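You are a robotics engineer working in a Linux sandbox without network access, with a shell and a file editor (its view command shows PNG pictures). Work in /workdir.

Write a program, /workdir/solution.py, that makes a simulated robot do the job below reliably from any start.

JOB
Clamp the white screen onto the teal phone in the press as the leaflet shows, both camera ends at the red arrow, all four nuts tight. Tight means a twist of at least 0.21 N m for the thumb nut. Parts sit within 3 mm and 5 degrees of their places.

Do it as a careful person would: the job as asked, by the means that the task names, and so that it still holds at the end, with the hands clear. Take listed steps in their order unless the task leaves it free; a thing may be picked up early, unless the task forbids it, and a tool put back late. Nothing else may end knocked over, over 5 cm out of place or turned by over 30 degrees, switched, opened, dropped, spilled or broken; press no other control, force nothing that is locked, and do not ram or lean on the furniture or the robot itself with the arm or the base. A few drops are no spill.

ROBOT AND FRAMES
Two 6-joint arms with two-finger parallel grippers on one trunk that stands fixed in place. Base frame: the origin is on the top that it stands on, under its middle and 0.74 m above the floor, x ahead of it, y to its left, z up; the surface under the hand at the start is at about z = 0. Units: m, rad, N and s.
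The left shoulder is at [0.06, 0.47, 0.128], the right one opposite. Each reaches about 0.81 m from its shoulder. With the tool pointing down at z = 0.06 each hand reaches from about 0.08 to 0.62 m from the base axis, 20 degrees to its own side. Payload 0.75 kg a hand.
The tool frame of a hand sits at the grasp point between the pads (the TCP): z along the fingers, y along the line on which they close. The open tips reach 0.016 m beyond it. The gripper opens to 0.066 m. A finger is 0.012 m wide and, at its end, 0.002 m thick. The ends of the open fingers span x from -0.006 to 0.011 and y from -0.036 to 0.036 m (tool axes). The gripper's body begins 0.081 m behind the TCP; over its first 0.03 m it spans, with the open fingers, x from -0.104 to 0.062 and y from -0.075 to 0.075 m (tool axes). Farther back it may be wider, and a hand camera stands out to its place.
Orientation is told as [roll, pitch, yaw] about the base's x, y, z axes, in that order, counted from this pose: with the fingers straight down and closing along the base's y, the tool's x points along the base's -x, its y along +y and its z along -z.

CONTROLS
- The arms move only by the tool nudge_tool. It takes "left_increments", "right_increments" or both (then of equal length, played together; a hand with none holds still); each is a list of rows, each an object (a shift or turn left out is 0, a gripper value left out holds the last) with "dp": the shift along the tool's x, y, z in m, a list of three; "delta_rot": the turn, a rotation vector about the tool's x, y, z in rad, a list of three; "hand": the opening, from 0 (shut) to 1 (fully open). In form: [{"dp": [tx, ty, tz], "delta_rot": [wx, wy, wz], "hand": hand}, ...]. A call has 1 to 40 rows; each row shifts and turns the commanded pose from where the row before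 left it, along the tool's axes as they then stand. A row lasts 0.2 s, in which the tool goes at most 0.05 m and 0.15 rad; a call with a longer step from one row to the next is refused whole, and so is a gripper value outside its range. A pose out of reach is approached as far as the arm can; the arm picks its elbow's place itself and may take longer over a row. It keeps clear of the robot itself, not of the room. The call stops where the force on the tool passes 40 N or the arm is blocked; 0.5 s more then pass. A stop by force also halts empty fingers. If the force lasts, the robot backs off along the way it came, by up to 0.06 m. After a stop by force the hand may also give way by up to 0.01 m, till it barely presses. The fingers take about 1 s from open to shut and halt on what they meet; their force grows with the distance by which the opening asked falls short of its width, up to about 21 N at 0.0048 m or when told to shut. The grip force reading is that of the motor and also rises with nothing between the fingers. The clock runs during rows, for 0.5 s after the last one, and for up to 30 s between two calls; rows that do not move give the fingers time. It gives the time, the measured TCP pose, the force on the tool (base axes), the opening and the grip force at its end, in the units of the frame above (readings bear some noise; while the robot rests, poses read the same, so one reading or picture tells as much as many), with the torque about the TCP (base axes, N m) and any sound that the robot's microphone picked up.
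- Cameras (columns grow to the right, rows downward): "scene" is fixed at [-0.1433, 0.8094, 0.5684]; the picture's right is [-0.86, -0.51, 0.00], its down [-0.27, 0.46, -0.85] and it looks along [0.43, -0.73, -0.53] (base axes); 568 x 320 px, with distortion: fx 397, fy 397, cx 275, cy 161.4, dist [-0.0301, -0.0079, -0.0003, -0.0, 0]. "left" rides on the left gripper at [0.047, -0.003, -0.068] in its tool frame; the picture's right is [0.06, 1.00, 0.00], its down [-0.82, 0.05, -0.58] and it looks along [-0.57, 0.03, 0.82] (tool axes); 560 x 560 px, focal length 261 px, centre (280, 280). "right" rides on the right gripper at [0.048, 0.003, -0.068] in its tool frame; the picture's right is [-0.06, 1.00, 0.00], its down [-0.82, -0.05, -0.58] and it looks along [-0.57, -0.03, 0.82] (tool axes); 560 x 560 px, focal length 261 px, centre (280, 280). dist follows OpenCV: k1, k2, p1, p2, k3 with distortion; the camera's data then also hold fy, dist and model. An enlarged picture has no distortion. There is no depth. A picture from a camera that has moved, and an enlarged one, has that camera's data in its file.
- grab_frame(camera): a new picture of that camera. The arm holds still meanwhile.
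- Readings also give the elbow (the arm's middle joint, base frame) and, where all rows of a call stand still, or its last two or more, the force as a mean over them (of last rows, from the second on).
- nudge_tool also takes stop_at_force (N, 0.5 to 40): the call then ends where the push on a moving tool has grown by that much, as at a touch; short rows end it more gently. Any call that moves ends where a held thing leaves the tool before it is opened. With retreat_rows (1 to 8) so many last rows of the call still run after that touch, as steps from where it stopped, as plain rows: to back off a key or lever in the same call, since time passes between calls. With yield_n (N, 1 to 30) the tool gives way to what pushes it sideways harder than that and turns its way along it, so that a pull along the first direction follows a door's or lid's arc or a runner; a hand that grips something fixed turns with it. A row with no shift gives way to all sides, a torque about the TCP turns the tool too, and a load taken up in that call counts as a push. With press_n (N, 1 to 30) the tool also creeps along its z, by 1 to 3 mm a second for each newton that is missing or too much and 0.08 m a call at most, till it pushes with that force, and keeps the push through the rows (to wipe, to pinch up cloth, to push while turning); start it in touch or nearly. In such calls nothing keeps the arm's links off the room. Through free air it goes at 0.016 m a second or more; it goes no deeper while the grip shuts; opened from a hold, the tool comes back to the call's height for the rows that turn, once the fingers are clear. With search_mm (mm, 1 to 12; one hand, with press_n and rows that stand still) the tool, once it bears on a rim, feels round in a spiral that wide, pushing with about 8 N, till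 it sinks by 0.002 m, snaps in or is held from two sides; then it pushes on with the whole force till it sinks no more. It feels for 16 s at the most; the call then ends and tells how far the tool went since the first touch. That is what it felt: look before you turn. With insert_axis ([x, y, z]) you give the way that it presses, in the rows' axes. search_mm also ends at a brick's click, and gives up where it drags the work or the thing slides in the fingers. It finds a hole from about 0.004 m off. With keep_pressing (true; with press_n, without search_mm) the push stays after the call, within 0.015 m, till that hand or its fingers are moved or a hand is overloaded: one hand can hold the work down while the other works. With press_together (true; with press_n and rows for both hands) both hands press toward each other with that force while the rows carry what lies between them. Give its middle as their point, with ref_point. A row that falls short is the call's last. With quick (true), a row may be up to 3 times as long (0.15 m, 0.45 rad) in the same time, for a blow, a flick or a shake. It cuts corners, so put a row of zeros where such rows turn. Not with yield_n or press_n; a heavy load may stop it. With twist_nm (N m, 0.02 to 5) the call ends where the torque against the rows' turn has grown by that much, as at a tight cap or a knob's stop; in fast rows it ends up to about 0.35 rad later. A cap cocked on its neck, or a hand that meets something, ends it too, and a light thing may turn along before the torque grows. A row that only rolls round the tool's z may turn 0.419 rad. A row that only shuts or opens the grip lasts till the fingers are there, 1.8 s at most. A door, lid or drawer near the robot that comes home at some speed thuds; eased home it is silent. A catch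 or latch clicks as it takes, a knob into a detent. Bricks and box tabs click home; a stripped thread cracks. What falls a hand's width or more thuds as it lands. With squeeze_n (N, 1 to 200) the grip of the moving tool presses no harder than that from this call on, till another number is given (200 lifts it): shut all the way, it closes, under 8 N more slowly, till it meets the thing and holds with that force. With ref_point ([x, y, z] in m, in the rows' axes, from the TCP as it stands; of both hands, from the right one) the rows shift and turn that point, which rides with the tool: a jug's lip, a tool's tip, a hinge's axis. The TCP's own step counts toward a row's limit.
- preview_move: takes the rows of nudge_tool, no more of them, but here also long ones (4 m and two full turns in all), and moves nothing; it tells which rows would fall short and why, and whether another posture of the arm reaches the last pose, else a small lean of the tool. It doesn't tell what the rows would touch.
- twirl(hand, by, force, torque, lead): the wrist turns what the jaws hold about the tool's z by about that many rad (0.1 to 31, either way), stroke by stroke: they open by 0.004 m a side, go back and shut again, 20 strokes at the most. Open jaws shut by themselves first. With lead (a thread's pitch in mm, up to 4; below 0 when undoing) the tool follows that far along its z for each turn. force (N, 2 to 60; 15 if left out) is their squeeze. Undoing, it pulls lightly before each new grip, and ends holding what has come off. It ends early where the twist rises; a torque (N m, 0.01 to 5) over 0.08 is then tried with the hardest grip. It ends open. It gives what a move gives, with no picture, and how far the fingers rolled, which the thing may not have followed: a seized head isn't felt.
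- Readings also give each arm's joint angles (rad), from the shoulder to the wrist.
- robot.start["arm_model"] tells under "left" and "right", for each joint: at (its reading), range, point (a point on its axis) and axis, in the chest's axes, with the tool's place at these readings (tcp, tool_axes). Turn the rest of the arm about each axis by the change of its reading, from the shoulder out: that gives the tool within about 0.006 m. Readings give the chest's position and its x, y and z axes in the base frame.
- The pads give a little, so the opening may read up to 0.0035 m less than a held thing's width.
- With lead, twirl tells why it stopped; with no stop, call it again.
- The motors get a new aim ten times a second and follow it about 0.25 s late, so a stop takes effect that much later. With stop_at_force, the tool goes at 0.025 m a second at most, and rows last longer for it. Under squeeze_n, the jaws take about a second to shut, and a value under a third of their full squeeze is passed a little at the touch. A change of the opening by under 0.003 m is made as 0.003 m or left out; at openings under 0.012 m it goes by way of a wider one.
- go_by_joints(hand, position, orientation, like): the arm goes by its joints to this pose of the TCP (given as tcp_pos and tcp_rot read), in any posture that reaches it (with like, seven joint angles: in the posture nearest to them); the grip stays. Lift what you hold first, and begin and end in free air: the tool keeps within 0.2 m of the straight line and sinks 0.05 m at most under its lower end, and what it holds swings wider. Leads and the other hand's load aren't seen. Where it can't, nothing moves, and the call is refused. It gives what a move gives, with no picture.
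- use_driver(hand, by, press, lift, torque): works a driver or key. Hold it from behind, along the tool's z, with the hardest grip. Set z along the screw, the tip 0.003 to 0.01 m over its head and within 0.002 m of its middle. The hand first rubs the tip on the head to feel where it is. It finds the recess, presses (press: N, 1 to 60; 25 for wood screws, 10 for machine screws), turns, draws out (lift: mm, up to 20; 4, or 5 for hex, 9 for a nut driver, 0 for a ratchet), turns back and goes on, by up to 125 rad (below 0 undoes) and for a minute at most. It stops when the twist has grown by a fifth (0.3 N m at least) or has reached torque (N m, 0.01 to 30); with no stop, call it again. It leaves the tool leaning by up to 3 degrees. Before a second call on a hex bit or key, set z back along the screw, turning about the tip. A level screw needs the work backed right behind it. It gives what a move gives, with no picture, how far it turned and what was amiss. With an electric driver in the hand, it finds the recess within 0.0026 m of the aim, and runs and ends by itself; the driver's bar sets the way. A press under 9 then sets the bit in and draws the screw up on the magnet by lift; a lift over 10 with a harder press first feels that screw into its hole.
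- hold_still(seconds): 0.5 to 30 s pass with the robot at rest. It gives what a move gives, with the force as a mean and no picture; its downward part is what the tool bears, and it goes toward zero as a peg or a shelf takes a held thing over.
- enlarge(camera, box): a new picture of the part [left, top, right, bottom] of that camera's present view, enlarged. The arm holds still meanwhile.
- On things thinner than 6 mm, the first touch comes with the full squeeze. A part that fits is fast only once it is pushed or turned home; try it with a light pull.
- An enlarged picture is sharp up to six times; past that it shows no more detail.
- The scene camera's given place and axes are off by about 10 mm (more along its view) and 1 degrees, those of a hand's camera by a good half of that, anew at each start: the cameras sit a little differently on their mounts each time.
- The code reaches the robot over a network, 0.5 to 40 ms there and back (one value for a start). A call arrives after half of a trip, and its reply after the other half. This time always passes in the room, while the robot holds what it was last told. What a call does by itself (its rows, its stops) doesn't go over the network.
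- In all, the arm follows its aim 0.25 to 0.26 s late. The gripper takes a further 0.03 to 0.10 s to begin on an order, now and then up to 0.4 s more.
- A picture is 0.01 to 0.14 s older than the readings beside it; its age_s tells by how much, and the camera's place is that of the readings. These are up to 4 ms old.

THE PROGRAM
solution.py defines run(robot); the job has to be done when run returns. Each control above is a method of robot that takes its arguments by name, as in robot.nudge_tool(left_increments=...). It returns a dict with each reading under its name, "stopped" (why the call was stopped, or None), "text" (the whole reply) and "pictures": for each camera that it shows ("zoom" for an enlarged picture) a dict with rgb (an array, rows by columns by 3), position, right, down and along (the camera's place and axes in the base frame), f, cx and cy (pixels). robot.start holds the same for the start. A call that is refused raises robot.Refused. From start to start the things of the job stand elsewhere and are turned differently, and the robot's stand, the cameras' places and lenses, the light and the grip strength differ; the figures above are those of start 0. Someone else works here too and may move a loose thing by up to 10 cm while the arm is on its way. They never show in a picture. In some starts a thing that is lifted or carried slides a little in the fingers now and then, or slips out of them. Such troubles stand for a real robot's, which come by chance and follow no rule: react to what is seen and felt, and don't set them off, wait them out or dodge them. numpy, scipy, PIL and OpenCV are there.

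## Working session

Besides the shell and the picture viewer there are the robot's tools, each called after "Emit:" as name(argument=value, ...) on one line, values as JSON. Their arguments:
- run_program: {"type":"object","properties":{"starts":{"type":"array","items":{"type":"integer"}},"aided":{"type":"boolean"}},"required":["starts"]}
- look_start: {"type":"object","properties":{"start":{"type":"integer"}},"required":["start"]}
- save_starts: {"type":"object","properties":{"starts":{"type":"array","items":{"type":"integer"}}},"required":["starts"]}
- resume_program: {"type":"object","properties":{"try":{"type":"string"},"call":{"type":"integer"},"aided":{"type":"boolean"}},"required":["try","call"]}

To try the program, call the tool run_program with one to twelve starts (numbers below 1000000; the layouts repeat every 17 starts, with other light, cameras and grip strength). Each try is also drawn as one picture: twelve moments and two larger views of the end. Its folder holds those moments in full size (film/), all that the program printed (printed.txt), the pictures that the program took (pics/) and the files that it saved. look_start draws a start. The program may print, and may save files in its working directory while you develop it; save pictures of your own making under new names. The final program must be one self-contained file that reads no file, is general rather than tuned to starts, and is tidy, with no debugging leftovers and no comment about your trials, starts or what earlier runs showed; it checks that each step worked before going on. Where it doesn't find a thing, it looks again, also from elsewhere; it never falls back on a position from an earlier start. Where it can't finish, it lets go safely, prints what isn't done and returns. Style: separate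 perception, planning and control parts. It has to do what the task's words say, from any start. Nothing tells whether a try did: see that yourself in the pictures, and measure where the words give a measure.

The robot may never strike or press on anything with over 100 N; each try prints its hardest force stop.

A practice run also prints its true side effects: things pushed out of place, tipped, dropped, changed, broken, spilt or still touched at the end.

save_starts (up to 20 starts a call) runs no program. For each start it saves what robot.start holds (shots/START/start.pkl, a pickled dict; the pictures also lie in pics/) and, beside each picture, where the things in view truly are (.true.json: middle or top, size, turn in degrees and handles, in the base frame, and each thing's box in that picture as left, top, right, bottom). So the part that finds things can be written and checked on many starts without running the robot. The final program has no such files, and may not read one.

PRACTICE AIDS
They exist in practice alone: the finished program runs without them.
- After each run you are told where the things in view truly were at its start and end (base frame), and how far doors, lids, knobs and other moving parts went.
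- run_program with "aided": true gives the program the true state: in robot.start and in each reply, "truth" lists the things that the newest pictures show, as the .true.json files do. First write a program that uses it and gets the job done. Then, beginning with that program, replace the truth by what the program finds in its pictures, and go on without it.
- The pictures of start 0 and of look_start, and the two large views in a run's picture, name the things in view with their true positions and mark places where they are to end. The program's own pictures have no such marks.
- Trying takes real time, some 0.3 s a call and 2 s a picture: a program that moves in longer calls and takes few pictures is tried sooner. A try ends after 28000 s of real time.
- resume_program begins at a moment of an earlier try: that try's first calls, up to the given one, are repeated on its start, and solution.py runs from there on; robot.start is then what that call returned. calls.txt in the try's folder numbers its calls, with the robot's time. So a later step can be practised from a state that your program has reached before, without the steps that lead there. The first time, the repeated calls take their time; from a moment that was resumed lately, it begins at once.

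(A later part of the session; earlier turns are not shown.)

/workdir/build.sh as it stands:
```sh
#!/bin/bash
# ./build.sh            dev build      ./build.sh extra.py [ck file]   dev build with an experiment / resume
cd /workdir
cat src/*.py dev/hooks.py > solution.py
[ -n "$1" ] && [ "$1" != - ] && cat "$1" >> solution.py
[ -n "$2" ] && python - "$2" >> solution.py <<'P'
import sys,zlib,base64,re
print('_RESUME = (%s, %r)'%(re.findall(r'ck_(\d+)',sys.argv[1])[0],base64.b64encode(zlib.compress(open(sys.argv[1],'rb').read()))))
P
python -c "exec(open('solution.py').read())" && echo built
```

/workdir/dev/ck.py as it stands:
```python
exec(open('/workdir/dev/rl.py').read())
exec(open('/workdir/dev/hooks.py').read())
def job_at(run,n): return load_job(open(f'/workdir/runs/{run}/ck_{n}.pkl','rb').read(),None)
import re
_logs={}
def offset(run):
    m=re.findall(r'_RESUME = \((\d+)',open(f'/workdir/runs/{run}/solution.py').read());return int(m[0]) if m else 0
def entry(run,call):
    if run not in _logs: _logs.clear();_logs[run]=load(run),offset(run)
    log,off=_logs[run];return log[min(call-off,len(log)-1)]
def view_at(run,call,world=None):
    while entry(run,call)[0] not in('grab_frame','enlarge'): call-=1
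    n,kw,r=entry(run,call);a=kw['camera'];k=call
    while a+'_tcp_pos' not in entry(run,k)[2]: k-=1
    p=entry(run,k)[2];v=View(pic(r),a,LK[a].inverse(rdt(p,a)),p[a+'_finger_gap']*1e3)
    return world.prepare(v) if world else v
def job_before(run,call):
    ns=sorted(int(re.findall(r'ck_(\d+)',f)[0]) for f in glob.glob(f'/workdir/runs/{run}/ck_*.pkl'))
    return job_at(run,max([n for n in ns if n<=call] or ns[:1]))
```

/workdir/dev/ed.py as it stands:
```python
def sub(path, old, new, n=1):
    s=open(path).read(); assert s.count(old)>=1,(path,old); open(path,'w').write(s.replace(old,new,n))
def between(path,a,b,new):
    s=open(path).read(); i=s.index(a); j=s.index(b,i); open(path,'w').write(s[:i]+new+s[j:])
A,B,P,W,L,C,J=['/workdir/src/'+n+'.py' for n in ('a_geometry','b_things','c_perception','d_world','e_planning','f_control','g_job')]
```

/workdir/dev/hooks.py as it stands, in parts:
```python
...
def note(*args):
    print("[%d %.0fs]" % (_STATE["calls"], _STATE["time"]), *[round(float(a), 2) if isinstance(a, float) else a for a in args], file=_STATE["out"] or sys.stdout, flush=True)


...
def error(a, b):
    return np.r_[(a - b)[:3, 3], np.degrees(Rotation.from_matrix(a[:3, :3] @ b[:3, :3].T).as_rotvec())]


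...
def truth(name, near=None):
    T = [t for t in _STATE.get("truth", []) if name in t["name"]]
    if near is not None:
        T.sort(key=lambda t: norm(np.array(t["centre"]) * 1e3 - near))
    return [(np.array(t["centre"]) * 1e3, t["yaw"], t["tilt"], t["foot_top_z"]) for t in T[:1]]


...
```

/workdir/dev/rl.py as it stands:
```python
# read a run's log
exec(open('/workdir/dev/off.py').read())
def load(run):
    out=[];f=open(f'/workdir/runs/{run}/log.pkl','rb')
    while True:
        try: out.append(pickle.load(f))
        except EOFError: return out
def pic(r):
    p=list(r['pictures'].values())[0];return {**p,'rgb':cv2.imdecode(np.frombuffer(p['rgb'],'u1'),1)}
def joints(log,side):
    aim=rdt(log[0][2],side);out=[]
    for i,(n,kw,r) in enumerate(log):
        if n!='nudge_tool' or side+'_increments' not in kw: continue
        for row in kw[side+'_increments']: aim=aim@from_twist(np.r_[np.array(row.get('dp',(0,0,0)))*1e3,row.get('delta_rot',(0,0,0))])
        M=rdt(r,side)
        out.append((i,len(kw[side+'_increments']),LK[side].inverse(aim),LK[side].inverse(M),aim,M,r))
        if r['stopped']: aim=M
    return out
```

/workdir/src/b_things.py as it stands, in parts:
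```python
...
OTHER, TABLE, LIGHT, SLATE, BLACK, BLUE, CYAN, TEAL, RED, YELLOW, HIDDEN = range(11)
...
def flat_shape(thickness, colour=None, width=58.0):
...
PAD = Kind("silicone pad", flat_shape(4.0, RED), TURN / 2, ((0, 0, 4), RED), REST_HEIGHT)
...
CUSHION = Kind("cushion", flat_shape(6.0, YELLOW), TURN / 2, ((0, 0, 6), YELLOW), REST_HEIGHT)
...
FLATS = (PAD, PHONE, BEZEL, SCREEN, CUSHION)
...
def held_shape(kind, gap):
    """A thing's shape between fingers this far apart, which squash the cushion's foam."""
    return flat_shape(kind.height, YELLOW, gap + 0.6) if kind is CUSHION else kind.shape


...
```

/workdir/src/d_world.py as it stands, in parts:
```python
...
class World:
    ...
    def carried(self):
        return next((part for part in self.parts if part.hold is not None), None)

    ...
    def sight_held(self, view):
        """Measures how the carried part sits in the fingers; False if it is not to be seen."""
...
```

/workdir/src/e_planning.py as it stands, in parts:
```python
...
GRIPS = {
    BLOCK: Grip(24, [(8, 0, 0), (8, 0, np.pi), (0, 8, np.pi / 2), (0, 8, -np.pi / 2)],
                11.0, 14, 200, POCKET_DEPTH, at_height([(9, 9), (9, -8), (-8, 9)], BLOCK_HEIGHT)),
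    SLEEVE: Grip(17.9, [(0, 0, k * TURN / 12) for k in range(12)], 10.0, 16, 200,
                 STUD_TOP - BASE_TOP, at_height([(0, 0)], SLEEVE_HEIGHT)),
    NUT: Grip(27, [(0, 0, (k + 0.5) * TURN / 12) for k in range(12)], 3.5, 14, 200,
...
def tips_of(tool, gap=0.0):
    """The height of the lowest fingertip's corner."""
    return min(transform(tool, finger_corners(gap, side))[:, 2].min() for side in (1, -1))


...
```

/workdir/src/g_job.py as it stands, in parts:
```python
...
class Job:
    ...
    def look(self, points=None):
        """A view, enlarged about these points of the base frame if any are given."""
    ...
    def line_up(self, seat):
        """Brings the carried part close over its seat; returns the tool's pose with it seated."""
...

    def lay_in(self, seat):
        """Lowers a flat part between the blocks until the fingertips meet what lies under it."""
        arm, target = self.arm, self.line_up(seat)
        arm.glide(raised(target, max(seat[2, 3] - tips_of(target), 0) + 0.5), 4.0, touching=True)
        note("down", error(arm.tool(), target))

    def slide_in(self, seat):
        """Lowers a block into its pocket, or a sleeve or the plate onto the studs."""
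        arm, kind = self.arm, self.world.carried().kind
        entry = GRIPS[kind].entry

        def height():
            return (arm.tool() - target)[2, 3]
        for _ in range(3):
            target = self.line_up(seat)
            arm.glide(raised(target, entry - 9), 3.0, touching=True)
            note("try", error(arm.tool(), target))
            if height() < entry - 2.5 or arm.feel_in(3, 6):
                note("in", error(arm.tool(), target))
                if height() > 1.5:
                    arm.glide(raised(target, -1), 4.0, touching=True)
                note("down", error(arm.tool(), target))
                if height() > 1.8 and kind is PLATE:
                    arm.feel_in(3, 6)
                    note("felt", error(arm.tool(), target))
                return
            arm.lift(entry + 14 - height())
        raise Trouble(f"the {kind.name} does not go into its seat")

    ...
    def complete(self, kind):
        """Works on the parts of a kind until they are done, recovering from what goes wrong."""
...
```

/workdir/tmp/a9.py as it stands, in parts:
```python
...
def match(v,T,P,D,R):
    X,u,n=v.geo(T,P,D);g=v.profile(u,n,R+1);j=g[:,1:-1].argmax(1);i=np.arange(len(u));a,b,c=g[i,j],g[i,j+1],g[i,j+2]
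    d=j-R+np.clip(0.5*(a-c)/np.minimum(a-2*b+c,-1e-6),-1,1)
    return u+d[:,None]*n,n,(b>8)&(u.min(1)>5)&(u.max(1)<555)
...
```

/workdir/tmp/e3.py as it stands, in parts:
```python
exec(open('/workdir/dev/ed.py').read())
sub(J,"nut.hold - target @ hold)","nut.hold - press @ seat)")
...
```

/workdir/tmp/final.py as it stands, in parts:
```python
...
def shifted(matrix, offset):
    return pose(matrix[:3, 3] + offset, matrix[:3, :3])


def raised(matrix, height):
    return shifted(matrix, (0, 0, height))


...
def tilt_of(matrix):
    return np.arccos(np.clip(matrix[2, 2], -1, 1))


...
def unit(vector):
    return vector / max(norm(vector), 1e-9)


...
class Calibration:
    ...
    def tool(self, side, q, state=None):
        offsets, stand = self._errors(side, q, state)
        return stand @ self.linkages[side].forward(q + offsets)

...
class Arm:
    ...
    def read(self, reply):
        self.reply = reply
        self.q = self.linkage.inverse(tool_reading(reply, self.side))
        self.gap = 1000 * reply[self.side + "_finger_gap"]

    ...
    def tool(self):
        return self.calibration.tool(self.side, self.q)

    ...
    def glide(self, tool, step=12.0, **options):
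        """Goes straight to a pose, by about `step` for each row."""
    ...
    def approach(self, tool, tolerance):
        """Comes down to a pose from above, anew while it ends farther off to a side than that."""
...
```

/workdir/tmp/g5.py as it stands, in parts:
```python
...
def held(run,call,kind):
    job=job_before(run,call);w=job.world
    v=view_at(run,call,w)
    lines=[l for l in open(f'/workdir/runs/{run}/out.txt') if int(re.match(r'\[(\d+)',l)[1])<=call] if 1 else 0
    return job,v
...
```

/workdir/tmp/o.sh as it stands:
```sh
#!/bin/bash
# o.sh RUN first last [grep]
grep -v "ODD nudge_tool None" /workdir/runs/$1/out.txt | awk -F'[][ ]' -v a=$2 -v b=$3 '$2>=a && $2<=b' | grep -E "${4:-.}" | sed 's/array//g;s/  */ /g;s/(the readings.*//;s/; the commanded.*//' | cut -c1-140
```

Emit:
resume_program(try="049_start35", call=490, aided=true)

```text
start 35: the program ran to its end; ended at 1090 s after 57 calls; force stops 0; side effects: none; picture: runs/051_start35/film.png
truly, at the start (base frame, m): press base middle [0.295, -0.046, 0.028], turned 107.0 degrees; silicone pad middle [0.222, 0.226, 0.013], turned -97.0 degrees; teal phone body middle [0.24, 0.375, 0.014], turned -97.0 degrees; screen bezel middle [0.309, 0.215, 0.012], turned -97.0 degrees; white touch screen middle [0.328, 0.364, 0.012], turned -97.0 degrees; yellow cushion middle [0.396, 0.204, 0.014], turned -97.0 degrees; corner block middle [0.524, -0.48, 0.012], turned -55.0 degrees; spacer sleeve middle [0.181, -0.388, 0.011], turned 82.0 degrees; corner block middle [0.134, -0.023, 0.012], turned -109.0 degrees; spacer sleeve middle [0.434, -0.097, 0.011], turned -72.0 degrees; corner block middle [0.374, -0.345, 0.012], turned -140.0 degrees; spacer sleeve middle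 [0.113, -0.135, 0.011], turned 120.0 degrees; corner block middle [0.377, -0.444, 0.012], turned -166.0 degrees; spacer sleeve middle [0.085, -0.089, 0.011], turned -34.0 degrees; pressure plate middle [0.47, -0.29, 0.02], turned -90.0 degrees; thumb nut middle [0.299, -0.238, 0.008], turned -53.0 degrees
truly, at the end (base frame, m): press base middle [0.295, -0.046, 0.028], turned 107.0 degrees; screen bezel middle [0.295, -0.046, 0.029], turned -73.0 degrees; white touch screen middle [0.295, -0.046, 0.031], turned 107.0 degrees; yellow cushion middle [0.396, 0.204, 0.014], turned -97.0 degrees; corner block middle [0.303, 0.017, 0.024], turned 17.0 degrees; spacer sleeve middle [0.181, -0.388, 0.011], turned 82.0 degrees; corner block middle [0.254, 0.002, 0.024], turned 107.0 degrees; spacer sleeve middle [0.434, -0.097, 0.011], turned -72.0 degrees; corner block middle [0.337, -0.095, 0.024], turned -73.0 degrees; spacer sleeve middle [0.113, -0.135, 0.011], turned 120.0 degrees; corner block middle [0.288, -0.11, 0.024], turned -163.0 degrees; spacer sleeve middle [0.085, -0.089, 0.011], turned -34.0 degrees; pressure plate middle [0.47, -0.29, 0.02], turned -90.0 degrees; thumb nut middle [0.299, -0.238, 0.008], turned -53.0 degrees; thumb nut middle [0.372, -0.198, 0.008], turned -140.0 degrees; thumb nut middle [0.318, -0.313, 0.008], turned 27.0 degrees
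```

```bash
cd /workdir && bash tmp/o.sh 051_start35 0 9999; cp -r src src_051; ./build.sh
```

```text
[494 1010s] search screen [346.08 317.78]
[494 1010s] NEW screen [347.21 314.58 11. ]
[496 1012s] DOUBT screen sup 0.46 col 0.96 seen 1.00
[496 1012s] FOUND sup 0.75 col 0.96 seen 1.00 (([347.52, 315.06, 1.63]), ([ 0.04, -0.17, 0.98]))
[496 1012s] PLAN screen left cost 0.97 tilt 12 seat [292.1 -47.36]
[501 1021s] DOUBT screen sup 0.61 col 1.00 seen 0.85
[501 1021s] FOUND sup 0.73 col 1.00 seen 0.85 (([346.45, 316.57, 1.44]), ([ 0.06, -0.15, 0.99]))
[501 1021s] change [-0.92 -1.61 0.13] [ 0.88 -0.94 -0.31]
[504 1025s] DOUBT screen None
[504 1025s] FOUND None None
[504 1025s] change [-0.92 -1.61 0.13] [ 0.88 -0.94 -0.31]
[508 1034s] search screen [346.09 317.78]
[508 1034s] NEW screen [347.45 314.44 11. ]
[510 1036s] DOUBT screen None
[510 1036s] FOUND sup 0.75 col 0.96 seen 1.00 (([347.5 , 315.3 , 1.34]), ([ 0.04, -0.17, 0.98]))
[510 1036s] PLAN screen left cost 1.78 tilt 24 seat [292.1 -47.36]
[515 1054s] DOUBT screen sup 0.73 col 1.00 seen 0.69
[515 1054s] FOUND sup 0.71 col 1.00 seen 0.69 (([344.95, 313.42, 3.24]), ([ 0.03, -0.16, 0.99]))
[515 1054s] change [ 2.76 -1.66 0.43] [ 0.51 0.89 -0.18]
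[518 1058s] DOUBT screen None
[518 1058s] FOUND sup 0.75 col 1.00 seen 0.85 (([346.37, 316.69, 1.3 ]), ([ 0.05, -0.16, 0.99]))
[518 1058s] change [-0.81 -1.58 -0.14] [ 0.34 -0.29 -0.06]
[523 1065s] take screen at [346.11 316.72 8.78] err [ 1.15 0.09 3.42 -0.19 -0.45 0.03]
[527 1069s] hold [ 0.08 0.14 0.33 -1. -0.12 0.07] gap 57.3 
[528 1075s] arrived [-0.32 2.53 -6.69 0.92 -0.34 -0.22] bend 1.18
[530 1076s] hold [ 0.03 -0.08 0.01 0.34 -0.05 -0.08] gap 57.3 
[532 1076s] press [ 0.06 -0.15 0.2 -0.05 -0.03 0.02]
[535 1078s] press [ 0.06 -0.1 0.25 -0.02 -0.07 -0.01]
[537 1080s] hold [ 0.01 0.01 -0.02 -0.07 0.02 -0.01] gap 57.3 
[537 1080s] ready [-1.45 0.46 14.05 0.66 0.43 -0.32] [ 4.46 0.06 16.12]
[538 1081s] above [ 0.82 -0.18 8.7 0.05 -0.17 0.46]
[539 1082s] down [ 0.87 -0. 1.6 0.04 -0.15 0.42]
[542 1086s] checkpoint
[544 1086s] RESULT screen sup 0.79 col 0.89 seen 0.74 [-0.67 2.98 -0.07 -1.75 -0.39 -0.08]
[547 1090s] RESULT screen sup 0.71 col 0.93 seen 0.97 [-0.41 0.63 1.19 -0.01 -0.03 -0.03]
[547 1090s] checkpoint
[547 1090s] DONE
[547 1090s] end; real 79 s, cpu 25 s
built
```

```bash
cd /workdir && for d in runs/03[5-9]_* runs/040_*; do grep -H -E "TROUBLE|PUSH|Traceback" $d/out.txt | sed 's/runs\///;s/\/out.txt//;s/array//g;s/  */ /g' | cut -c1-120; done; python dev/final.py tmp/final_try.py; cat dev/final.py
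```

```text
035_start17:[137 220s] TROUBLE injected drop
035_start17:[189 347s] TROUBLE no arm can bring a corner block to its seat
035_start17:[210 422s] TROUBLE no arm can bring a corner block to its seat
035_start17:[374 866s] TROUBLE as the corner block is held, the fingers do not fit into the press
035_start17:[493 1023s] PUSH [412. -9.95 34.84] 6.84
035_start17:[578 1125s] TROUBLE injected drop
035_start17:[702 1273s] TROUBLE injected drop
035_start17:[1121 1804s] TROUBLE injected drop
035_start22:[126 223s] TROUBLE injected drop
035_start22:[199 534s] TROUBLE the fingers did not close on the corner block
035_start22:[222 580s] TROUBLE the corner block is not as it should be in the fingers
035_start22:[399 921s] TROUBLE injected drop
035_start22:[674 1250s] TROUBLE injected drop
035_start22:[926 1849s] Traceback (most recent call last):
035_start24:[193 306s] TROUBLE injected drop
035_start24:[318 556s] PUSH [334.93 -38.38 36.85] 15.35
035_start24:[375 640s] TROUBLE injected drop
035_start24:[496 792s] TROUBLE injected drop
035_start24:[644 998s] TROUBLE the fingers did not close on the pressure plate
035_start24:[659 1024s] TROUBLE the fingers did not close on the pressure plate
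035_start24:[813 1242s] TROUBLE injected drop
035_start27:[79 141s] TROUBLE injected drop
035_start27:[238 574s] TROUBLE no arm can bring a corner block to its seat
035_start27:[375 1182s] TROUBLE no arm can bring a corner block to its seat
035_start27:[398 1275s] TROUBLE no arm can bring a corner block to its seat
035_start27:[513 1778s] TROUBLE no arm can bring a corner block to its seat
035_start27:[715 2690s] TROUBLE no arm can bring a corner block to its seat
035_start27:[725 2715s] TROUBLE no arm can bring a corner block to its seat
035_start27:[860 3308s] TROUBLE no arm can bring a corner block to its seat
035_start27:[870 3330s] TROUBLE no arm can bring a corner block to its seat
035_start27:[870 3330s] Traceback (most recent call last):
035_start29:[210 310s] TROUBLE injected drop
035_start29:[219 322s] TROUBLE no arm can bring a corner block to its seat
035_start29:[266 520s] TROUBLE no arm can bring a corner block to its seat
035_start29:[325 783s] TROUBLE no arm can bring a corner block to its seat
035_start29:[389 1028s] TROUBLE no arm can bring a corner block to its seat
035_start29:[397 1049s] TROUBLE no arm can bring a corner block to its seat
035_start29:[459 1280s] TROUBLE no arm can bring a corner block to its seat
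035_start29:[467 1302s] TROUBLE no arm can bring a corner block to its seat
035_start29:[467 1302s] Traceback (most recent call last):
035_start32:[154 266s] TROUBLE injected drop
035_start32:[193 342s] TROUBLE no arm can bring a corner block to its seat
035_start32:[266 625s] TROUBLE no arm can bring a corner block to its seat
035_start32:[290 710s] TROUBLE no arm can bring a corner block to its seat
035_start32:[298 734s] TROUBLE no arm can bring a corner block to its seat
035_start32:[324 815s] TROUBLE no arm can bring a corner block to its seat
035_start32:[332 837s] TROUBLE no arm can bring a corner block to its seat
035_start32:[345 862s] TROUBLE no arm can bring a corner block to its seat
035_start32:[355 884s] TROUBLE no arm can bring a corner block to its seat
035_start32:[355 884s] Traceback (most recent call last):
038_start34:[235 358s] PUSH [412.86 -11.62 36.47] 14.97
038_start34:[312 453s] TROUBLE stopped in row 6 (left hand): the held thing left the tool; the commanded pose is now the
038_start39:[500 723s] TROUBLE the fingers did not close on the pressure plate
038_start39:[813 1163s] TROUBLE the nut sits askew in the fingers
038_start41:[227 344s] TROUBLE as the corner block is held, the fingers do not fit into the press
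038_start44:[964 1287s] TROUBLE the nut sits askew in the fingers
038_start46:[683 908s] TROUBLE the nut sits askew in the fingers
039_start19:[220 322s] PUSH [388.49 -66.89 37.81] 16.31
039_start19:[461 613s] TROUBLE the press is not where it was
039_start19:[475 641s] TROUBLE the arm fell short
039_start19:[498 679s] TROUBLE the press is not where it was
039_start19:[512 708s] TROUBLE the arm fell short
039_start19:[552 782s] TROUBLE no arm can bring a sleeve to its seat
039_start19:[688 1041s] TROUBLE the press is not where it was
039_start20:[222 354s] PUSH [ 315.33 -100.86 37.3 ] 15.8
039_start20:[360 526s] TROUBLE the cushion is not in its seat
039_start20:[398 568s] PUSH [341.1 -76.19 44.96] 5.96
039_start20:[542 759s] TROUBLE the fingers did not close on the pressure plate
039_start20:[558 787s] TROUBLE the fingers did not close on the pressure plate
039_start21:[253 366s] TROUBLE the silicone pad is not in its seat
039_start21:[271 397s] TROUBLE as the silicone pad is held, the fingers do not fit into the press
039_start21:[308 472s] TROUBLE as the silicone pad is held, the fingers do not fit into the press
039_start30:[374 548s] TROUBLE the cushion is not in its seat
040_start23:[227 320s] TROUBLE the silicone pad is not in its seat
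040_start23:[245 349s] TROUBLE as the silicone pad is held, the fingers do not fit into the press
040_start23:[288 424s] TROUBLE stopped in row 7 (left hand): the held thing left the tool; the commanded pose is now the
040_start23:[610 810s] TROUBLE stopped in row 7 (right hand): the held thing left the tool; the commanded pose is now th
040_start25:[160 252s] PUSH [298.33 30.97 38.5 ] 2.6
040_start28:[802 1106s] TROUBLE stopped in row 5 (left hand): the held thing left the tool; the commanded pose is now th
040_start31:[557 763s] TROUBLE the nut sits askew in the fingers
040_start50:[737 1053s] TROUBLE the nut is not to be seen on its stud
040_start50:[752 1075s] TROUBLE a nut is missing from its stud
2914 lines; over 100: 1 ; over 105: 0
# writes the stripped program to the given path
import glob,sys,ast,re
lines=''.join(open(f).read() for f in sorted(glob.glob('/workdir/src/*.py'))).split('\n')
out=[];dedent=None
for l in lines:
    ind=len(l)-len(l.lstrip())
    if dedent is not None and (ind<=dedent or not l.strip()): dedent=None
    if l.strip().startswith(('note(','checkpoint(')): continue
    if l.endswith('# DEV'):
        if l.split('#')[0].rstrip().endswith(':'): dedent=ind
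        continue
    out.append(l[4:] if dedent is not None else l)
text='\n'.join(out)
tree=ast.parse(text)
open(sys.argv[1],'w').write(text)
names=[n.id for n in ast.walk(tree) if isinstance(n,ast.Name) and isinstance(n.ctx,ast.Load)]+[n.attr for n in ast.walk(tree) if isinstance(n,ast.Attribute) and isinstance(n.ctx,ast.Load)]
for n in ast.walk(tree):
    if isinstance(n,(ast.FunctionDef,ast.ClassDef)) and n.name not in names and not n.name.startswith('__') and n.name!='run': print('unused def',n.name)
    if isinstance(n,ast.FunctionDef):
        loads={m.id for m in ast.walk(n) if isinstance(m,ast.Name) and isinstance(m.ctx,ast.Load)}
        stores={m.id for m in ast.walk(n) if isinstance(m,ast.Name) and isinstance(m.ctx,ast.Store)}|{a.arg for a in n.args.args}
        if stores-loads-{'_','self'}: print('unused in',n.name,stores-loads-{'_','self'})
for n in tree.body:
    if isinstance(n,ast.Assign):
        for m in ast.walk(n.targets[0]):
            if isinstance(m,ast.Name) and m.id not in names: print('unused global',m.id)
print(len(out),'lines; over 100:',sum(len(l)>100 for l in out),'; over 105:',sum(len(l)>105 for l in out))
assert not re.search(r'\b(note|checkpoint|truth|show|error)\(',text)
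g={};exec(text,g)
```

```bash
cd /workdir && cat > tmp/g7.py <<'E'
exec(open('/workdir/dev/ck.py').read())
import sys
names={'silicone pad':'silicone','phone':'phone body','bezel':'bezel','screen':'touch screen'}
def last_truth(run,c):
    while not entry(run,c)[2].get('truth'): c-=1
    return entry(run,c)[2]['truth']
def nums(t): return np.array(re.findall(r'-?\d+\.?\d*',t),float)
rows=[]
for d in sorted(glob.glob('/workdir/runs/0[234]*_start*')):
    run=d.split('/')[-1]
    if int(run[:3])<29 or offset(run): continue
    try: lines=open(d+'/out.txt').read().split('\n')
    except: continue
    cur=None;seen=set()
    for l in lines:
        m=re.match(r'\[(\d+) \d+s\] (.*)',l)
        if not m: continue
        c,t=int(m[1]),m[2]
        if t.startswith('PLAN'):
            mm=re.match(r'PLAN (.*) (left|right) cost \S+ tilt (\d+) (\w+)',t)
            cur=dict(kind=mm[1],side=mm[2],tilt=int(mm[3])) if mm and mm[1] in names and mm[4]=='seat' and mm[1] not in seen else None
            if cur: seen.add(mm[1])
        elif cur and t.startswith('above'):
            T=last_truth(run,c)
            b=[x for x in T if x['name']=='press base'];f=[x for x in T if names[cur['kind']] in x['name']]
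            if not b or not f: cur=None;continue
            e=nums(t)[:3]
            off=(np.array(f[0]['centre'])-b[0]['centre'])*1e3
            r=entry(run,c)[2];tool=rdt(r,cur['side']);ax=unit(-tool[:3,0]*(1,1,0));ay=np.cross((0,0,1),ax)
            cur.update(c=c,ax=ax,ay=ay,true=(off@ax,off@ay),e=(e@ax,e@ay),yaw=nums(t)[5])
        elif cur and t.startswith('down') and 'c' in cur:
            e=nums(t)[:3];cur['down']=(e@cur['ax'],e@cur['ay'])
        elif cur and t.startswith('RESULT') and 'down' in cur and 'None' not in t:
            res=nums(t.split('[')[1])
            rows.append((cur['kind'],run,cur['c'],cur['side'],cur['tilt'],*cur['true'],*cur['e'],*cur['down'],cur['yaw'],res[2],res[3:5]@cur['ay'][:2],res[3:5]@cur['ax'][:2]))
            cur=None
for k in names:
    R=[r for r in rows if r[0]==k];A=np.array([r[5:] for r in R])
    print(k,len(R),'true-believed',(A[:,:2]-A[:,2:4]).mean(0),(A[:,:2]-A[:,2:4]).std(0),'above',A[:,2:4].mean(0),A[:,2:4].std(0),'down',A[:,4:6].mean(0),A[:,4:6].std(0))
    for r in R:
        if k=='silicone pad' or abs(r[12])>2.5: print('    ',r[1:5],np.array(r[5:]))
E
timeout 550 python tmp/g7.py
```

```text
silicone pad 39 true-believed [0.53 0.06] [0.66 0.4 ] above [-0.18  0.03] [0.46 0.45] down [ 0.41 -0.  ] [0.97 0.46]
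     ('029_start1', 243, 'left', 12) [ 0.    0.   -0.79  0.05 -0.55 -0.14  0.39  0.61 -0.28  0.05]
     ('029_start2', 223, 'left', 18) [ 1.    0.05 -0.79 -0.01 -1.18 -0.79 -0.53  0.74 -0.54  0.03]
     ('029_start6', 207, 'left', 18) [ 1.   -0.03  0.12 -0.2   0.69 -0.03  0.12  8.75 -8.38 -0.24]
     ('029_start8', 233, 'left', 0) [ 0.    0.   -0.39 -0.3  -0.3  -0.22  0.03  0.32  0.23  0.11]
     ('030_start10', 278, 'left', 0) [ 0.    0.   -0.33  0.31  0.64  1.22  0.13  8.43 -1.74 15.07]
     ('030_start11', 217, 'left', 18) [-0.01  1.    0.23  0.69  0.17  0.31 -0.01  0.48 -0.1   0.07]
     ('030_start13', 280, 'left', 18) [-0.16 -0.99 -0.8  -0.4   1.31  0.51  0.02  0.75 -0.46 -0.02]
     ('030_start14', 251, 'left', 18) [ 0.99 -0.12  0.65 -0.11  2.07 -0.02 -0.03  8.24 -7.69  0.42]
     ('030_start15', 264, 'left', 0) [-0.98 -0.22 -0.79 -0.23 -0.22 -0.12 -0.43  0.69 -0.11 -0.11]
     ('030_start16', 301, 'left', 18) [-0.13 -0.99  0.44 -0.96  0.57  0.72  0.11  0.11 -0.08  0.12]
     ('035_start17', 450, 'left', 12) [ 0.98  0.17 -0.02 -0.02 -0.3   0.35 -0.21  0.41 -0.41 -0.02]
     ('035_start24', 308, 'left', 6) [ 0.    0.    0.09 -0.07  0.76 -0.32 -0.41  8.62 -7.44  0.12]
     ('038_start34', 225, 'left', 6) [ 0.98  0.18  0.23  0.24  1.73  0.56 -0.04  8.68 -8.11  0.47]
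     ('038_start39', 218, 'left', 0) [ 0.    0.   -0.05 -0.09  0.36 -1.58  0.32  0.89 -0.15  0.37]
     ('038_start41', 293, 'left', 6) [ 0.    0.   -0.48  0.47 -0.28  0.39 -0.24  0.55 -0.18  0.01]
     ('038_start44', 210, 'left', 0) [-0.26  0.97 -0.02  0.03 -0.42  0.17 -0.07  0.34 -0.07  0.16]
     ('038_start46', 265, 'left', 0) [-0.04 -1.   -0.7  -0.24  0.25 -0.43  0.07  0.25 -0.35 -0.03]
     ('038_start49', 219, 'left', 0) [-1.2   0.75 -0.21  1.09  0.4  -0.34 -0.17  0.55  0.15  0.04]
     ('039_start18', 239, 'left', 12) [ 0.    0.   -0.76 -0.28 -1.05 -0.8   0.06  0.51 -0.11  0.  ]
     ('039_start19', 210, 'left', 18) [ 1.04 -0.96 -0.27 -0.93  1.26 -0.04  0.03  9.21 -8.78  0.35]
     ('039_start20', 212, 'left', 18) [ 1.39  0.25  0.34 -0.18  0.38  0.08  0.13  9.35 -8.75  1.04]
     ('039_start21', 244, 'left', 18) [ 0.17  0.99 -0.18  0.8   2.27  0.44  0.02  9.57 -9.09 -0.41]
     ('039_start30', 243, 'left', 18) [ 1.02  0.98  0.28  0.77  0.64 -0.09 -0.05  0.11 -0.24  0.09]
     ('040_start23', 218, 'left', 18) [ 0.    0.   -0.22 -0.5   2.09  0.29 -0.18  9.85 -9.2  -0.53]
     ('040_start25', 239, 'left', 0) [ 0.    0.   -0.6   0.51 -0.56 -0.12 -0.09  1.01 -0.05  0.04]
     ('040_start26', 241, 'left', 6) [ 0.86 -1.13  0.46 -0.43  0.   -0.13 -0.05  1.17  0.09  0.01]
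     ('040_start28', 244, 'left', 18) [-0.01  1.   -0.48  0.42 -0.95 -0.13 -0.12  0.57 -0.42  0.11]
     ('040_start31', 240, 'left', 18) [ 1.98 -0.3  -0.14 -0.28  1.57  0.23  0.29  0.68 -0.54 -0.05]
     ('040_start50', 249, 'left', 18) [-1.89  1.19 -0.83  0.38 -0.65 -0.21  0.18 -0.05 -0.1  -0.07]
     ('042_start36', 323, 'left', 18) [ 1.    0.04  0.22  0.31  2.15  0.4  -0.17  8.79 -8.26  0.17]
     ('042_start37', 294, 'left', 18) [ 0.    0.   -0.78 -0.27 -0.63  0.25  0.01  0.34 -0.37 -0.  ]
     ('042_start38', 326, 'left', 18) [ 0.    0.   -0.35 -0.54  0.94 -0.09 -0.03  8.02 -7.61  0.02]
     ('042_start42', 292, 'left', 0) [ 0.    0.   -0.37  0.52 -0.73 -0.14  0.17  0.93 -0.02  0.09]
     ('049_start35', 396, 'left', 12) [ 1.29  0.58 -0.44 -0.1   1.82 -0.19 -0.15  9.47 -8.7  -1.2 ]
     ('049_start38', 292, 'left', 18) [ 0.98 -0.18  0.84 -0.15  0.26 -0.19 -0.18  0.01 -0.17 -0.09]
     ('049_start52', 319, 'left', 12) [ 2.22  0.23  0.74  0.12  1.6   0.02 -0.14  9.01 -8.48 -1.  ]
     ('049_start53', 362, 'left', 18) [ 1.    0.04 -0.07  0.37  0.27  0.22  0.07  1.25 -0.57 -0.06]
     ('049_start55', 292, 'left', 18) [ 0.    0.   -0.44  0.13  0.17  0.3  -0.02  0.02 -0.16  0.05]
     ('049_start56', 309, 'left', 0) [ 0.24  0.97 -0.4   0.39 -0.55 -0.49 -0.11  0.65 -0.13  0.16]
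phone 37 true-believed [-0.03 -0.15] [0.55 0.71] above [-0.06 -0.18] [0.48 0.55] down [0.19 0.08] [0.71 0.42]
     ('029_start2', 252, 'left', 18) [ 1.09 -1.95 -0.02 -0.94  1.3  -0.02 -0.25  5.01 -5.82  1.52]
     ('035_start17', 483, 'left', 6) [-1.17  0.79 -0.72  0.76  0.59  0.46 -0.16  4.51 -6.37  0.91]
bezel 33 true-believed [-0.05 -0.06] [0.77 0.31] above [-0.22 -0.06] [0.46 0.42] down [0.12 0.2 ] [0.69 0.66]
     ('029_start1', 301, 'left', 12) [ 0.94 -0.35  0.54 -0.17  1.53 -0.45 -0.13  4.01 -3.86 -0.64]
     ('030_start11', 279, 'left', 18) [ 1.    0.01  0.58 -0.04  0.68  2.05 -0.11  2.85 -0.13  2.83]
screen 36 true-believed [0.26 0.09] [0.46 0.35] above [-0.17 -0.12] [0.61 0.61] down [0.02 0.05] [0.58 0.49]
```

```bash
cd /workdir && cat > tmp/e1.py <<'E'
exec(open('/workdir/dev/ed.py').read())
between(J,'    def lay_in(','    def slide_in','''    def lay_in(self, seat):
        """Lowers a flat part between the blocks until the fingertips meet what lies under it.

        If an end catches on a block, the part is eased up, drawn off it and lowered anew.
        """
        arm, part, target = self.arm, self.world.carried(), self.line_up(seat)
        goal = target @ part.hold
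        low = raised(target, max(seat[2, 3] - tips_of(target), 0) + 0.5)
        arm.glide(low, 4.0, touching=True)
        note("down", error(arm.tool(), target))
        for _ in range(2):
            if not self.world.sight_held(self.look()) or tilt_of(low @ part.hold) < 0.1:
                return
            place = low @ part.hold
            note("CAUGHT", error(place, goal))
            low = shifted(low, ((goal - place)[:3, 3] + 4 * place[:3, 2]) * (1, 1, 0))
            arm.glide(raised(low, 8), 4.0, touching=True)
            note("eased", error(arm.tool(), low))
            arm.glide(low, 4.0, touching=True)
            note("again", error(arm.tool(), low))

''')
sub(B,'''    """A thing's shape between fingers this far apart, which squash the cushion's foam."""
    return flat_shape(kind.height, YELLOW, gap + 0.6) if kind is CUSHION else kind.shape
''','''    """A thing's shape between fingers that read this gap; they squash the soft ones."""
    soft = kind in (PAD, CUSHION)
    return flat_shape(kind.height, kind.anchor[1], gap + 0.8) if soft else kind.shape
''')
E
python tmp/e1.py; cat > tmp/t4.py <<'E'


_line_up = Job.line_up


def _biased(self, seat):
    target = _line_up(self, seat)
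    target = shifted(target, 1.3 * unit(-target[:3, 0] * (1, 1, 0)))
    self.arm.approach(raised(target, GRIPS[self.world.carried().kind].entry + 4), 1.0)
    return target


Job.line_up = _biased


def _main(job):
    for kind in FLATS:
        job.complete(kind)
    note("DONE", truth("base"), truth("cushion"), truth("touch screen"), truth("bezel"))
E
grep -B3 "PLAN silicone" runs/049_start52/out.txt | cut -c1-100; ls runs/049_start52/ck_* | tr '\n' ' '
```

```text
[294 524s] checkpoint
[296 525s] RESULT corner block sup 0.97 col 0.95 seen 0.91 [-0.1  -0.    0.92 -0.48  0.23 -0.42]
[296 525s] checkpoint
[296 525s] PLAN silicone pad left cost 1.87 tilt 12 seat [292.92 -45.81]
runs/049_start52/ck_101.pkl runs/049_start52/ck_1118.pkl runs/049_start52/ck_1228.pkl runs/049_start52/ck_128.pkl runs/049_start52/ck_1280.pkl runs/049_start52/ck_130.pkl runs/049_start52/ck_1303.pkl runs/049_start52/ck_1324.pkl runs/049_start52/ck_1485.pkl runs/049_start52/ck_158.pkl runs/049_start52/ck_160.pkl runs/049_start52/ck_241.pkl runs/049_start52/ck_264.pkl runs/049_start52/ck_294.pkl runs/049_start52/ck_296.pkl runs/049_start52/ck_323.pkl runs/049_start52/ck_336.pkl runs/049_start52/ck_368.pkl runs/049_start52/ck_370.pkl runs/049_start52/ck_401.pkl runs/049_start52/ck_403.pkl runs/049_start52/ck_430.pkl runs/049_start52/ck_432.pkl runs/049_start52/ck_552.pkl runs/049_start52/ck_554.pkl runs/049_start52/ck_69.pkl runs/049_start52/ck_716.pkl runs/049_start52/ck_744.pkl runs/049_start52/ck_746.pkl runs/049_start52/ck_776.pkl runs/049_start52/ck_778.pkl runs/049_start52/ck_813.pkl runs/049_start52/ck_815.pkl runs/049_start52/ck_843.pkl runs/049_start52/ck_845.pkl runs/049_start52/ck_873.pkl runs/049_start52/ck_876.pkl runs/049_start52/ck_99.pkl runs/049_start52/ck_996.pkl 
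```

```bash
cd /workdir && ./build.sh tmp/t4.py runs/049_start52/ck_296.pkl
```

```text
built
```

Emit:
resume_program(try="049_start52", call=296, aided=true)

```text
start 52: the program ran to its end; ended at 750 s after 191 calls; force stops 0; side effects: none; picture: runs/052_start52/film.png
truly, at the start (base frame, m): press base middle [0.295, -0.046, 0.028], turned 107.0 degrees; silicone pad middle [0.222, 0.226, 0.013], turned -97.0 degrees; teal phone body middle [0.24, 0.375, 0.014], turned -97.0 degrees; screen bezel middle [0.309, 0.215, 0.012], turned -97.0 degrees; white touch screen middle [0.328, 0.364, 0.012], turned -97.0 degrees; yellow cushion middle [0.396, 0.204, 0.014], turned -97.0 degrees; corner block middle [0.524, -0.48, 0.012], turned -55.0 degrees; spacer sleeve middle [0.181, -0.388, 0.011], turned 82.0 degrees; corner block middle [0.134, -0.023, 0.012], turned -109.0 degrees; spacer sleeve middle [0.434, -0.097, 0.011], turned -72.0 degrees; corner block middle [0.374, -0.345, 0.012], turned -140.0 degrees; spacer sleeve middle [0.113, -0.135, 0.011], turned 120.0 degrees; corner block middle [0.377, -0.444, 0.012], turned -166.0 degrees; spacer sleeve middle [0.085, -0.089, 0.011], turned -34.0 degrees; pressure plate middle [0.47, -0.29, 0.02], turned -90.0 degrees; thumb nut middle [0.299, -0.238, 0.008], turned -53.0 degrees
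truly, at the end (base frame, m): press base middle [0.295, -0.046, 0.028], turned 107.0 degrees; teal phone body middle [0.296, -0.046, 0.025], turned 107.0 degrees; screen bezel middle [0.296, -0.046, 0.029], turned -73.0 degrees; white touch screen middle [0.295, -0.046, 0.031], turned 107.0 degrees; yellow cushion middle [0.296, -0.047, 0.036], turned -73.0 degrees; corner block middle [0.303, 0.017, 0.024], turned 17.0 degrees; spacer sleeve middle [0.181, -0.388, 0.011], turned 82.0 degrees; corner block middle [0.254, 0.002, 0.024], turned 107.0 degrees; spacer sleeve middle [0.434, -0.097, 0.011], turned -72.0 degrees; corner block middle [0.288, -0.11, 0.024], turned -163.0 degrees; spacer sleeve middle [0.113, -0.135, 0.011], turned 120.0 degrees; corner block middle [0.337, -0.095, 0.024], turned -73.0 degrees; spacer sleeve middle [0.085, -0.089, 0.011], turned -34.0 degrees; pressure plate middle [0.47, -0.29, 0.02], turned -90.0 degrees; thumb nut middle [0.299, -0.238, 0.008], turned -53.0 degrees; thumb nut middle [0.372, -0.198, 0.008], turned -140.0 degrees
```

```bash
cd /workdir && bash tmp/o.sh 052_start52 0 9999
```

```text
[296 0s] PLAN silicone pad left cost 1.87 tilt 12 seat [292.92 -45.81]
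[299 530s] change [ 4.17 -0.47 0. ] [0. 0. 0.41]
[302 533s] change [ 3.34 -0.38 -0.27] [ 0. -0. 0.44]
[304 536s] take silicone pad at [218.03 227.54 10.73] err [ 0.25 -0.31 -0.2 -0.3 -0.13 -0.41]
[308 541s] hold [-3.13 0.01 0.61 -0.62 -0.18 0.1 ] gap 57.4 SLID
[309 545s] arrived [-1.07 2.83 -8.35 0.97 0.28 -0.13] bend 0.93
[311 546s] hold [ 0.46 0.03 -0.22 0.31 -0.04 -0.1 ] gap 57.4 
[313 546s] press [-0.08 -0.23 -0.09 -0.03 -0.07 -0.01]
[316 549s] press [-0.19 -0.24 0.23 -0.02 -0.05 -0.02]
[318 550s] hold [ 0.24 -0.11 -0.14 -0.23 -0.07 0.13] gap 57.4 
[318 550s] ready [-0.29 -0.07 26.48 0.85 -0.14 -0.1 ] [ 0.24 -0.07 12.01]
[321 554s] above [ 0.72 0.72 19.87 -0.08 0.09 0.2 ]
[329 564s] down [-0.84 0.34 7.1 0.22 0.1 -0.05]
[334 569s] checkpoint
[336 570s] RESULT silicone pad sup 1.00 col 1.00 seen 0.76 [-0.63 0.36 0.48 -0.35 -0.13 -0.06]
[336 570s] checkpoint
[336 570s] PLAN phone left cost 1.04 tilt 12 seat [292.65 -46.08]
[339 578s] change [-3.17 -0.98 0. ] [0. 0. 0.15]
[342 581s] change [-3.36 -1.13 -1.8 ] [-0. 0. 0.03]
[344 584s] take phone at [236.45 377.08 9.2 ] err [-0. -0.45 1.14 -0.18 0.1 -0.32]
[348 589s] hold [-0.15 -0.25 -0.95 -1.34 0.85 0.14] gap 57.8 
[349 595s] arrived [ -3.81 -1.74 -10.39 1.59 0.13 -0.48] bend 0.89
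[351 596s] hold [ 0.53 -0.11 -0.26 0.27 -0.25 0.21] gap 57.8 
[353 597s] press [ 0. -0.16 -0.03 0.03 0.06 0.01]
[356 599s] press [-0.06 0.1 0.14 0.02 -0.02 -0. ]
[358 600s] hold [-0.01 -0.02 -0. 0.29 -0.03 -0.01] gap 57.8 
[358 600s] ready [ 0.74 2.08 20.86 0.35 0.38 -0.03] [ 2.77 -0.38 11.97]
[363 607s] above [ 0.44 0.21 17.38 -0.18 -0.22 -0.05]
[365 609s] down [-0.51 1.26 5.19 0.22 0.18 -0.09]
[370 614s] checkpoint
[372 615s] RESULT phone sup 0.91 col 1.00 seen 0.84 [ 0.01 -0.19 -0.56 -0.81 0.2 -0.1 ]
[372 615s] checkpoint
[372 615s] PLAN bezel left cost 0.88 tilt 12 seat [292.73 -46.21]
[375 620s] change [0.46 0.62 0. ] [0. 0. 0.18]
[378 622s] change [ 0.53 0.68 -1.35] [ 0. -0. 0.12]
[381 626s] take bezel at [305.43 214.79 9.65] err [-0.7 1.12 0.91 -0.34 -0.28 -0.04]
[385 631s] hold [-1.11 0.12 -1.61 0.11 -0.39 -0.12] gap 57.4 
[386 634s] arrived [ 2.73 1.6 -5.86 0.97 -0.29 0.25] bend 0.9
[388 635s] hold [-0.15 -0.14 0.15 -0.98 0.12 0.21] gap 57.4 
[390 636s] press [-0. 0.02 0.08 0.05 0.04 0.02]
[393 638s] press [ 0.08 -0.31 0.06 -0.07 -0.05 -0.05]
[395 639s] hold [-0.18 0.14 -0.06 1.04 -0.09 -0.2 ] gap 57.4 
[395 639s] ready [ 1.83 2.35 11.22 0.4 1.3 -0.1 ] [-0.01 0.12 11.65]
[398 643s] above [ 0.07 0.5 10.06 -0.09 -0.23 0.12]
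[400 645s] down [ 0.58 0.14 7.57 0.02 -0.19 0.13]
[405 650s] checkpoint
[407 651s] RESULT bezel sup 0.93 col 1.00 seen 0.77 [-0.07 0.19 -0.5 -0.4 -0.13 0.06]
[407 651s] checkpoint
[407 651s] PLAN screen left cost 1.02 tilt 12 seat [292.67 -46.34]
[410 658s] change [-1.7 -2.67 0. ] [0. 0. 0.25]
[413 661s] change [-1.83 -2.66 -1.54] [-0. 0. 0.21]
[415 664s] take screen at [323.46 365.5 9.46] err [-0.14 0.92 0.75 -0.14 -0.03 -0.16]
[419 669s] hold [ 0.66 0.09 -1.15 -0.12 0.61 0.23] gap 57.4 
[420 675s] arrived [ 2.88 2.55 -10.75 1.62 0.22 0.11] bend 0.88
[422 676s] hold [ 0.72 -0.03 6.02 0.03 -0.92 -0.14] gap 57.4 SLID
[424 677s] press [ 0.08 0.28 -0.04 0.05 -0.02 -0.02]
[427 679s] press [-0.16 0.02 0.01 -0.04 -0.07 0.03]
[429 680s] hold [ 0.01 -0.02 0.01 0. -0.02 0. ] gap 57.4 
[429 680s] ready [ 0.74 -0.85 16.75 0.04 -0.15 -0.2 ] [ 4.67 0.04 17.49]
[430 682s] above [-0.72 0.45 2.21 0.68 0.2 0.23]
[434 686s] down [-0.43 -0.25 -0.85 -0.17 -0.14 0. ]
[439 691s] checkpoint
[441 692s] RESULT screen sup 1.00 col 0.85 seen 0.85 [-0.27 0.33 -0.53 -0.2 -0.11 -0.06]
[441 692s] checkpoint
[441 692s] PLAN cushion left cost 0.89 tilt 12 seat [292.65 -46.37]
[444 696s] change [ 2.88 -0.66 0. ] [0. 0. 0.09]
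[447 700s] change [ 2.16 -0.69 -0.4 ] [ 0. -0. 0.09]
[450 704s] take cushion at [392.69 205.39 10.6 ] err [-1.03 -0.85 -2.03 -0.22 0.04 -0.21]
[454 708s] hold [-2.44 0.06 0.34 0.38 -0.13 -0.01] gap 56.2 SLID
[455 712s] arrived [ 0. 1.06 -6.78 0.97 -0.26 -0.29] bend 0.91
[457 712s] hold [ 0.05 -0.09 0.17 -1.09 -0.13 0.2 ] gap 56.2 
[459 713s] press [-0.01 0.28 0.17 0.04 -0.09 0.01]
[462 716s] press [ 0.08 -0.11 0.06 -0.01 -0.07 -0. ]
[464 717s] hold [ 0.35 0. -0.2 -0.1 -0.06 0.06] gap 56.2 
[464 717s] ready [ 0.54 2.26 12.59 0.68 -0.01 0.12] [ 1.12 -0.03 10.1 ]
[467 721s] above [-0.2 0.42 7.35 -0.03 -0.24 -0.13]
[469 723s] down [ 0.59 -0.82 7.87 -0.31 0.06 -0.09]
[474 728s] checkpoint
[476 729s] RESULT cushion sup 1.00 col 1.00 seen 0.82 [ 0.81 -1.3 1.09 -1.65 -0.49 -0.12]
[479 732s] RESULT cushion sup 0.92 col 1.00 seen 1.00 [ 0.94 -2.07 1.92 -0.62 -0.35 -0.06]
[480 738s] PUSH [323.2 -83.1 41.48] 2.48
[483 745s] pushed [-0.28 -0.1 -2.3 0.22 0.06 0.14]
[487 750s] RESULT cushion sup 1.00 col 1.00 seen 0.78 [ 0.73 -0.54 0.21 -0.14 -0.57 0.09]
[487 750s] checkpoint
[487 750s] DONE [(([295., -46., 28.]), 107.0, 0, [0.0, 0.056])] [(([296., -47., 36.]), -73.0, 1, [0.032, 0.04])] [(([295., -46., 31.]), 107.
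[487 750s] end; real 215 s, cpu 19 s
```

```bash
cd /workdir && sed -i 's/1.3 \* unit/2.3 * unit/; s/for kind in FLATS:/for kind in FLATS[:3]:/' tmp/t4.py && ./build.sh tmp/t4.py runs/049_start52/ck_296.pkl
```

```text
built
```

Emit:
resume_program(try="049_start52", call=296, aided=true)

```text
start 52: the program ran to its end; ended at 831 s after 242 calls; force stops 0; side effects: none; picture: runs/053_start52/film.png
truly, at the start (base frame, m): press base middle [0.295, -0.046, 0.028], turned 107.0 degrees; silicone pad middle [0.222, 0.226, 0.013], turned -97.0 degrees; teal phone body middle [0.24, 0.375, 0.014], turned -97.0 degrees; screen bezel middle [0.309, 0.215, 0.012], turned -97.0 degrees; white touch screen middle [0.328, 0.364, 0.012], turned -97.0 degrees; yellow cushion middle [0.396, 0.204, 0.014], turned -97.0 degrees; corner block middle [0.524, -0.48, 0.012], turned -55.0 degrees; spacer sleeve middle [0.181, -0.388, 0.011], turned 82.0 degrees; corner block middle [0.134, -0.023, 0.012], turned -109.0 degrees; spacer sleeve middle [0.434, -0.097, 0.011], turned -72.0 degrees; corner block middle [0.374, -0.345, 0.012], turned -140.0 degrees; spacer sleeve middle [0.113, -0.135, 0.011], turned 120.0 degrees; corner block middle [0.377, -0.444, 0.012], turned -166.0 degrees; spacer sleeve middle [0.085, -0.089, 0.011], turned -34.0 degrees; pressure plate middle [0.47, -0.29, 0.02], turned -90.0 degrees; thumb nut middle [0.299, -0.238, 0.008], turned -53.0 degrees
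truly, at the end (base frame, m): press base middle [0.295, -0.046, 0.028], turned 107.0 degrees; silicone pad middle [0.296, -0.046, 0.02], turned -73.0 degrees; teal phone body middle [0.298, -0.051, 0.033], turned -72.0 degrees; screen bezel middle [0.296, -0.046, 0.036], turned 108.0 degrees; white touch screen middle [0.328, 0.364, 0.012], turned -97.0 degrees; yellow cushion middle [0.396, 0.204, 0.014], turned -97.0 degrees; corner block middle [0.303, 0.017, 0.024], turned 17.0 degrees; spacer sleeve middle [0.181, -0.388, 0.011], turned 82.0 degrees; corner block middle [0.254, 0.002, 0.024], turned 107.0 degrees; spacer sleeve middle [0.434, -0.097, 0.011], turned -72.0 degrees; corner block middle [0.288, -0.11, 0.024], turned -163.0 degrees; spacer sleeve middle [0.113, -0.135, 0.011], turned 120.0 degrees; corner block middle [0.337, -0.095, 0.024], turned -73.0 degrees; spacer sleeve middle [0.085, -0.089, 0.011], turned -34.0 degrees; pressure plate middle [0.47, -0.29, 0.02], turned -90.0 degrees; thumb nut middle [0.299, -0.238, 0.008], turned -53.0 degrees
Trying again: the bezel is not in its seat.
Trying again: the press is not where it was.
Trying again: the press is not where it was.
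```

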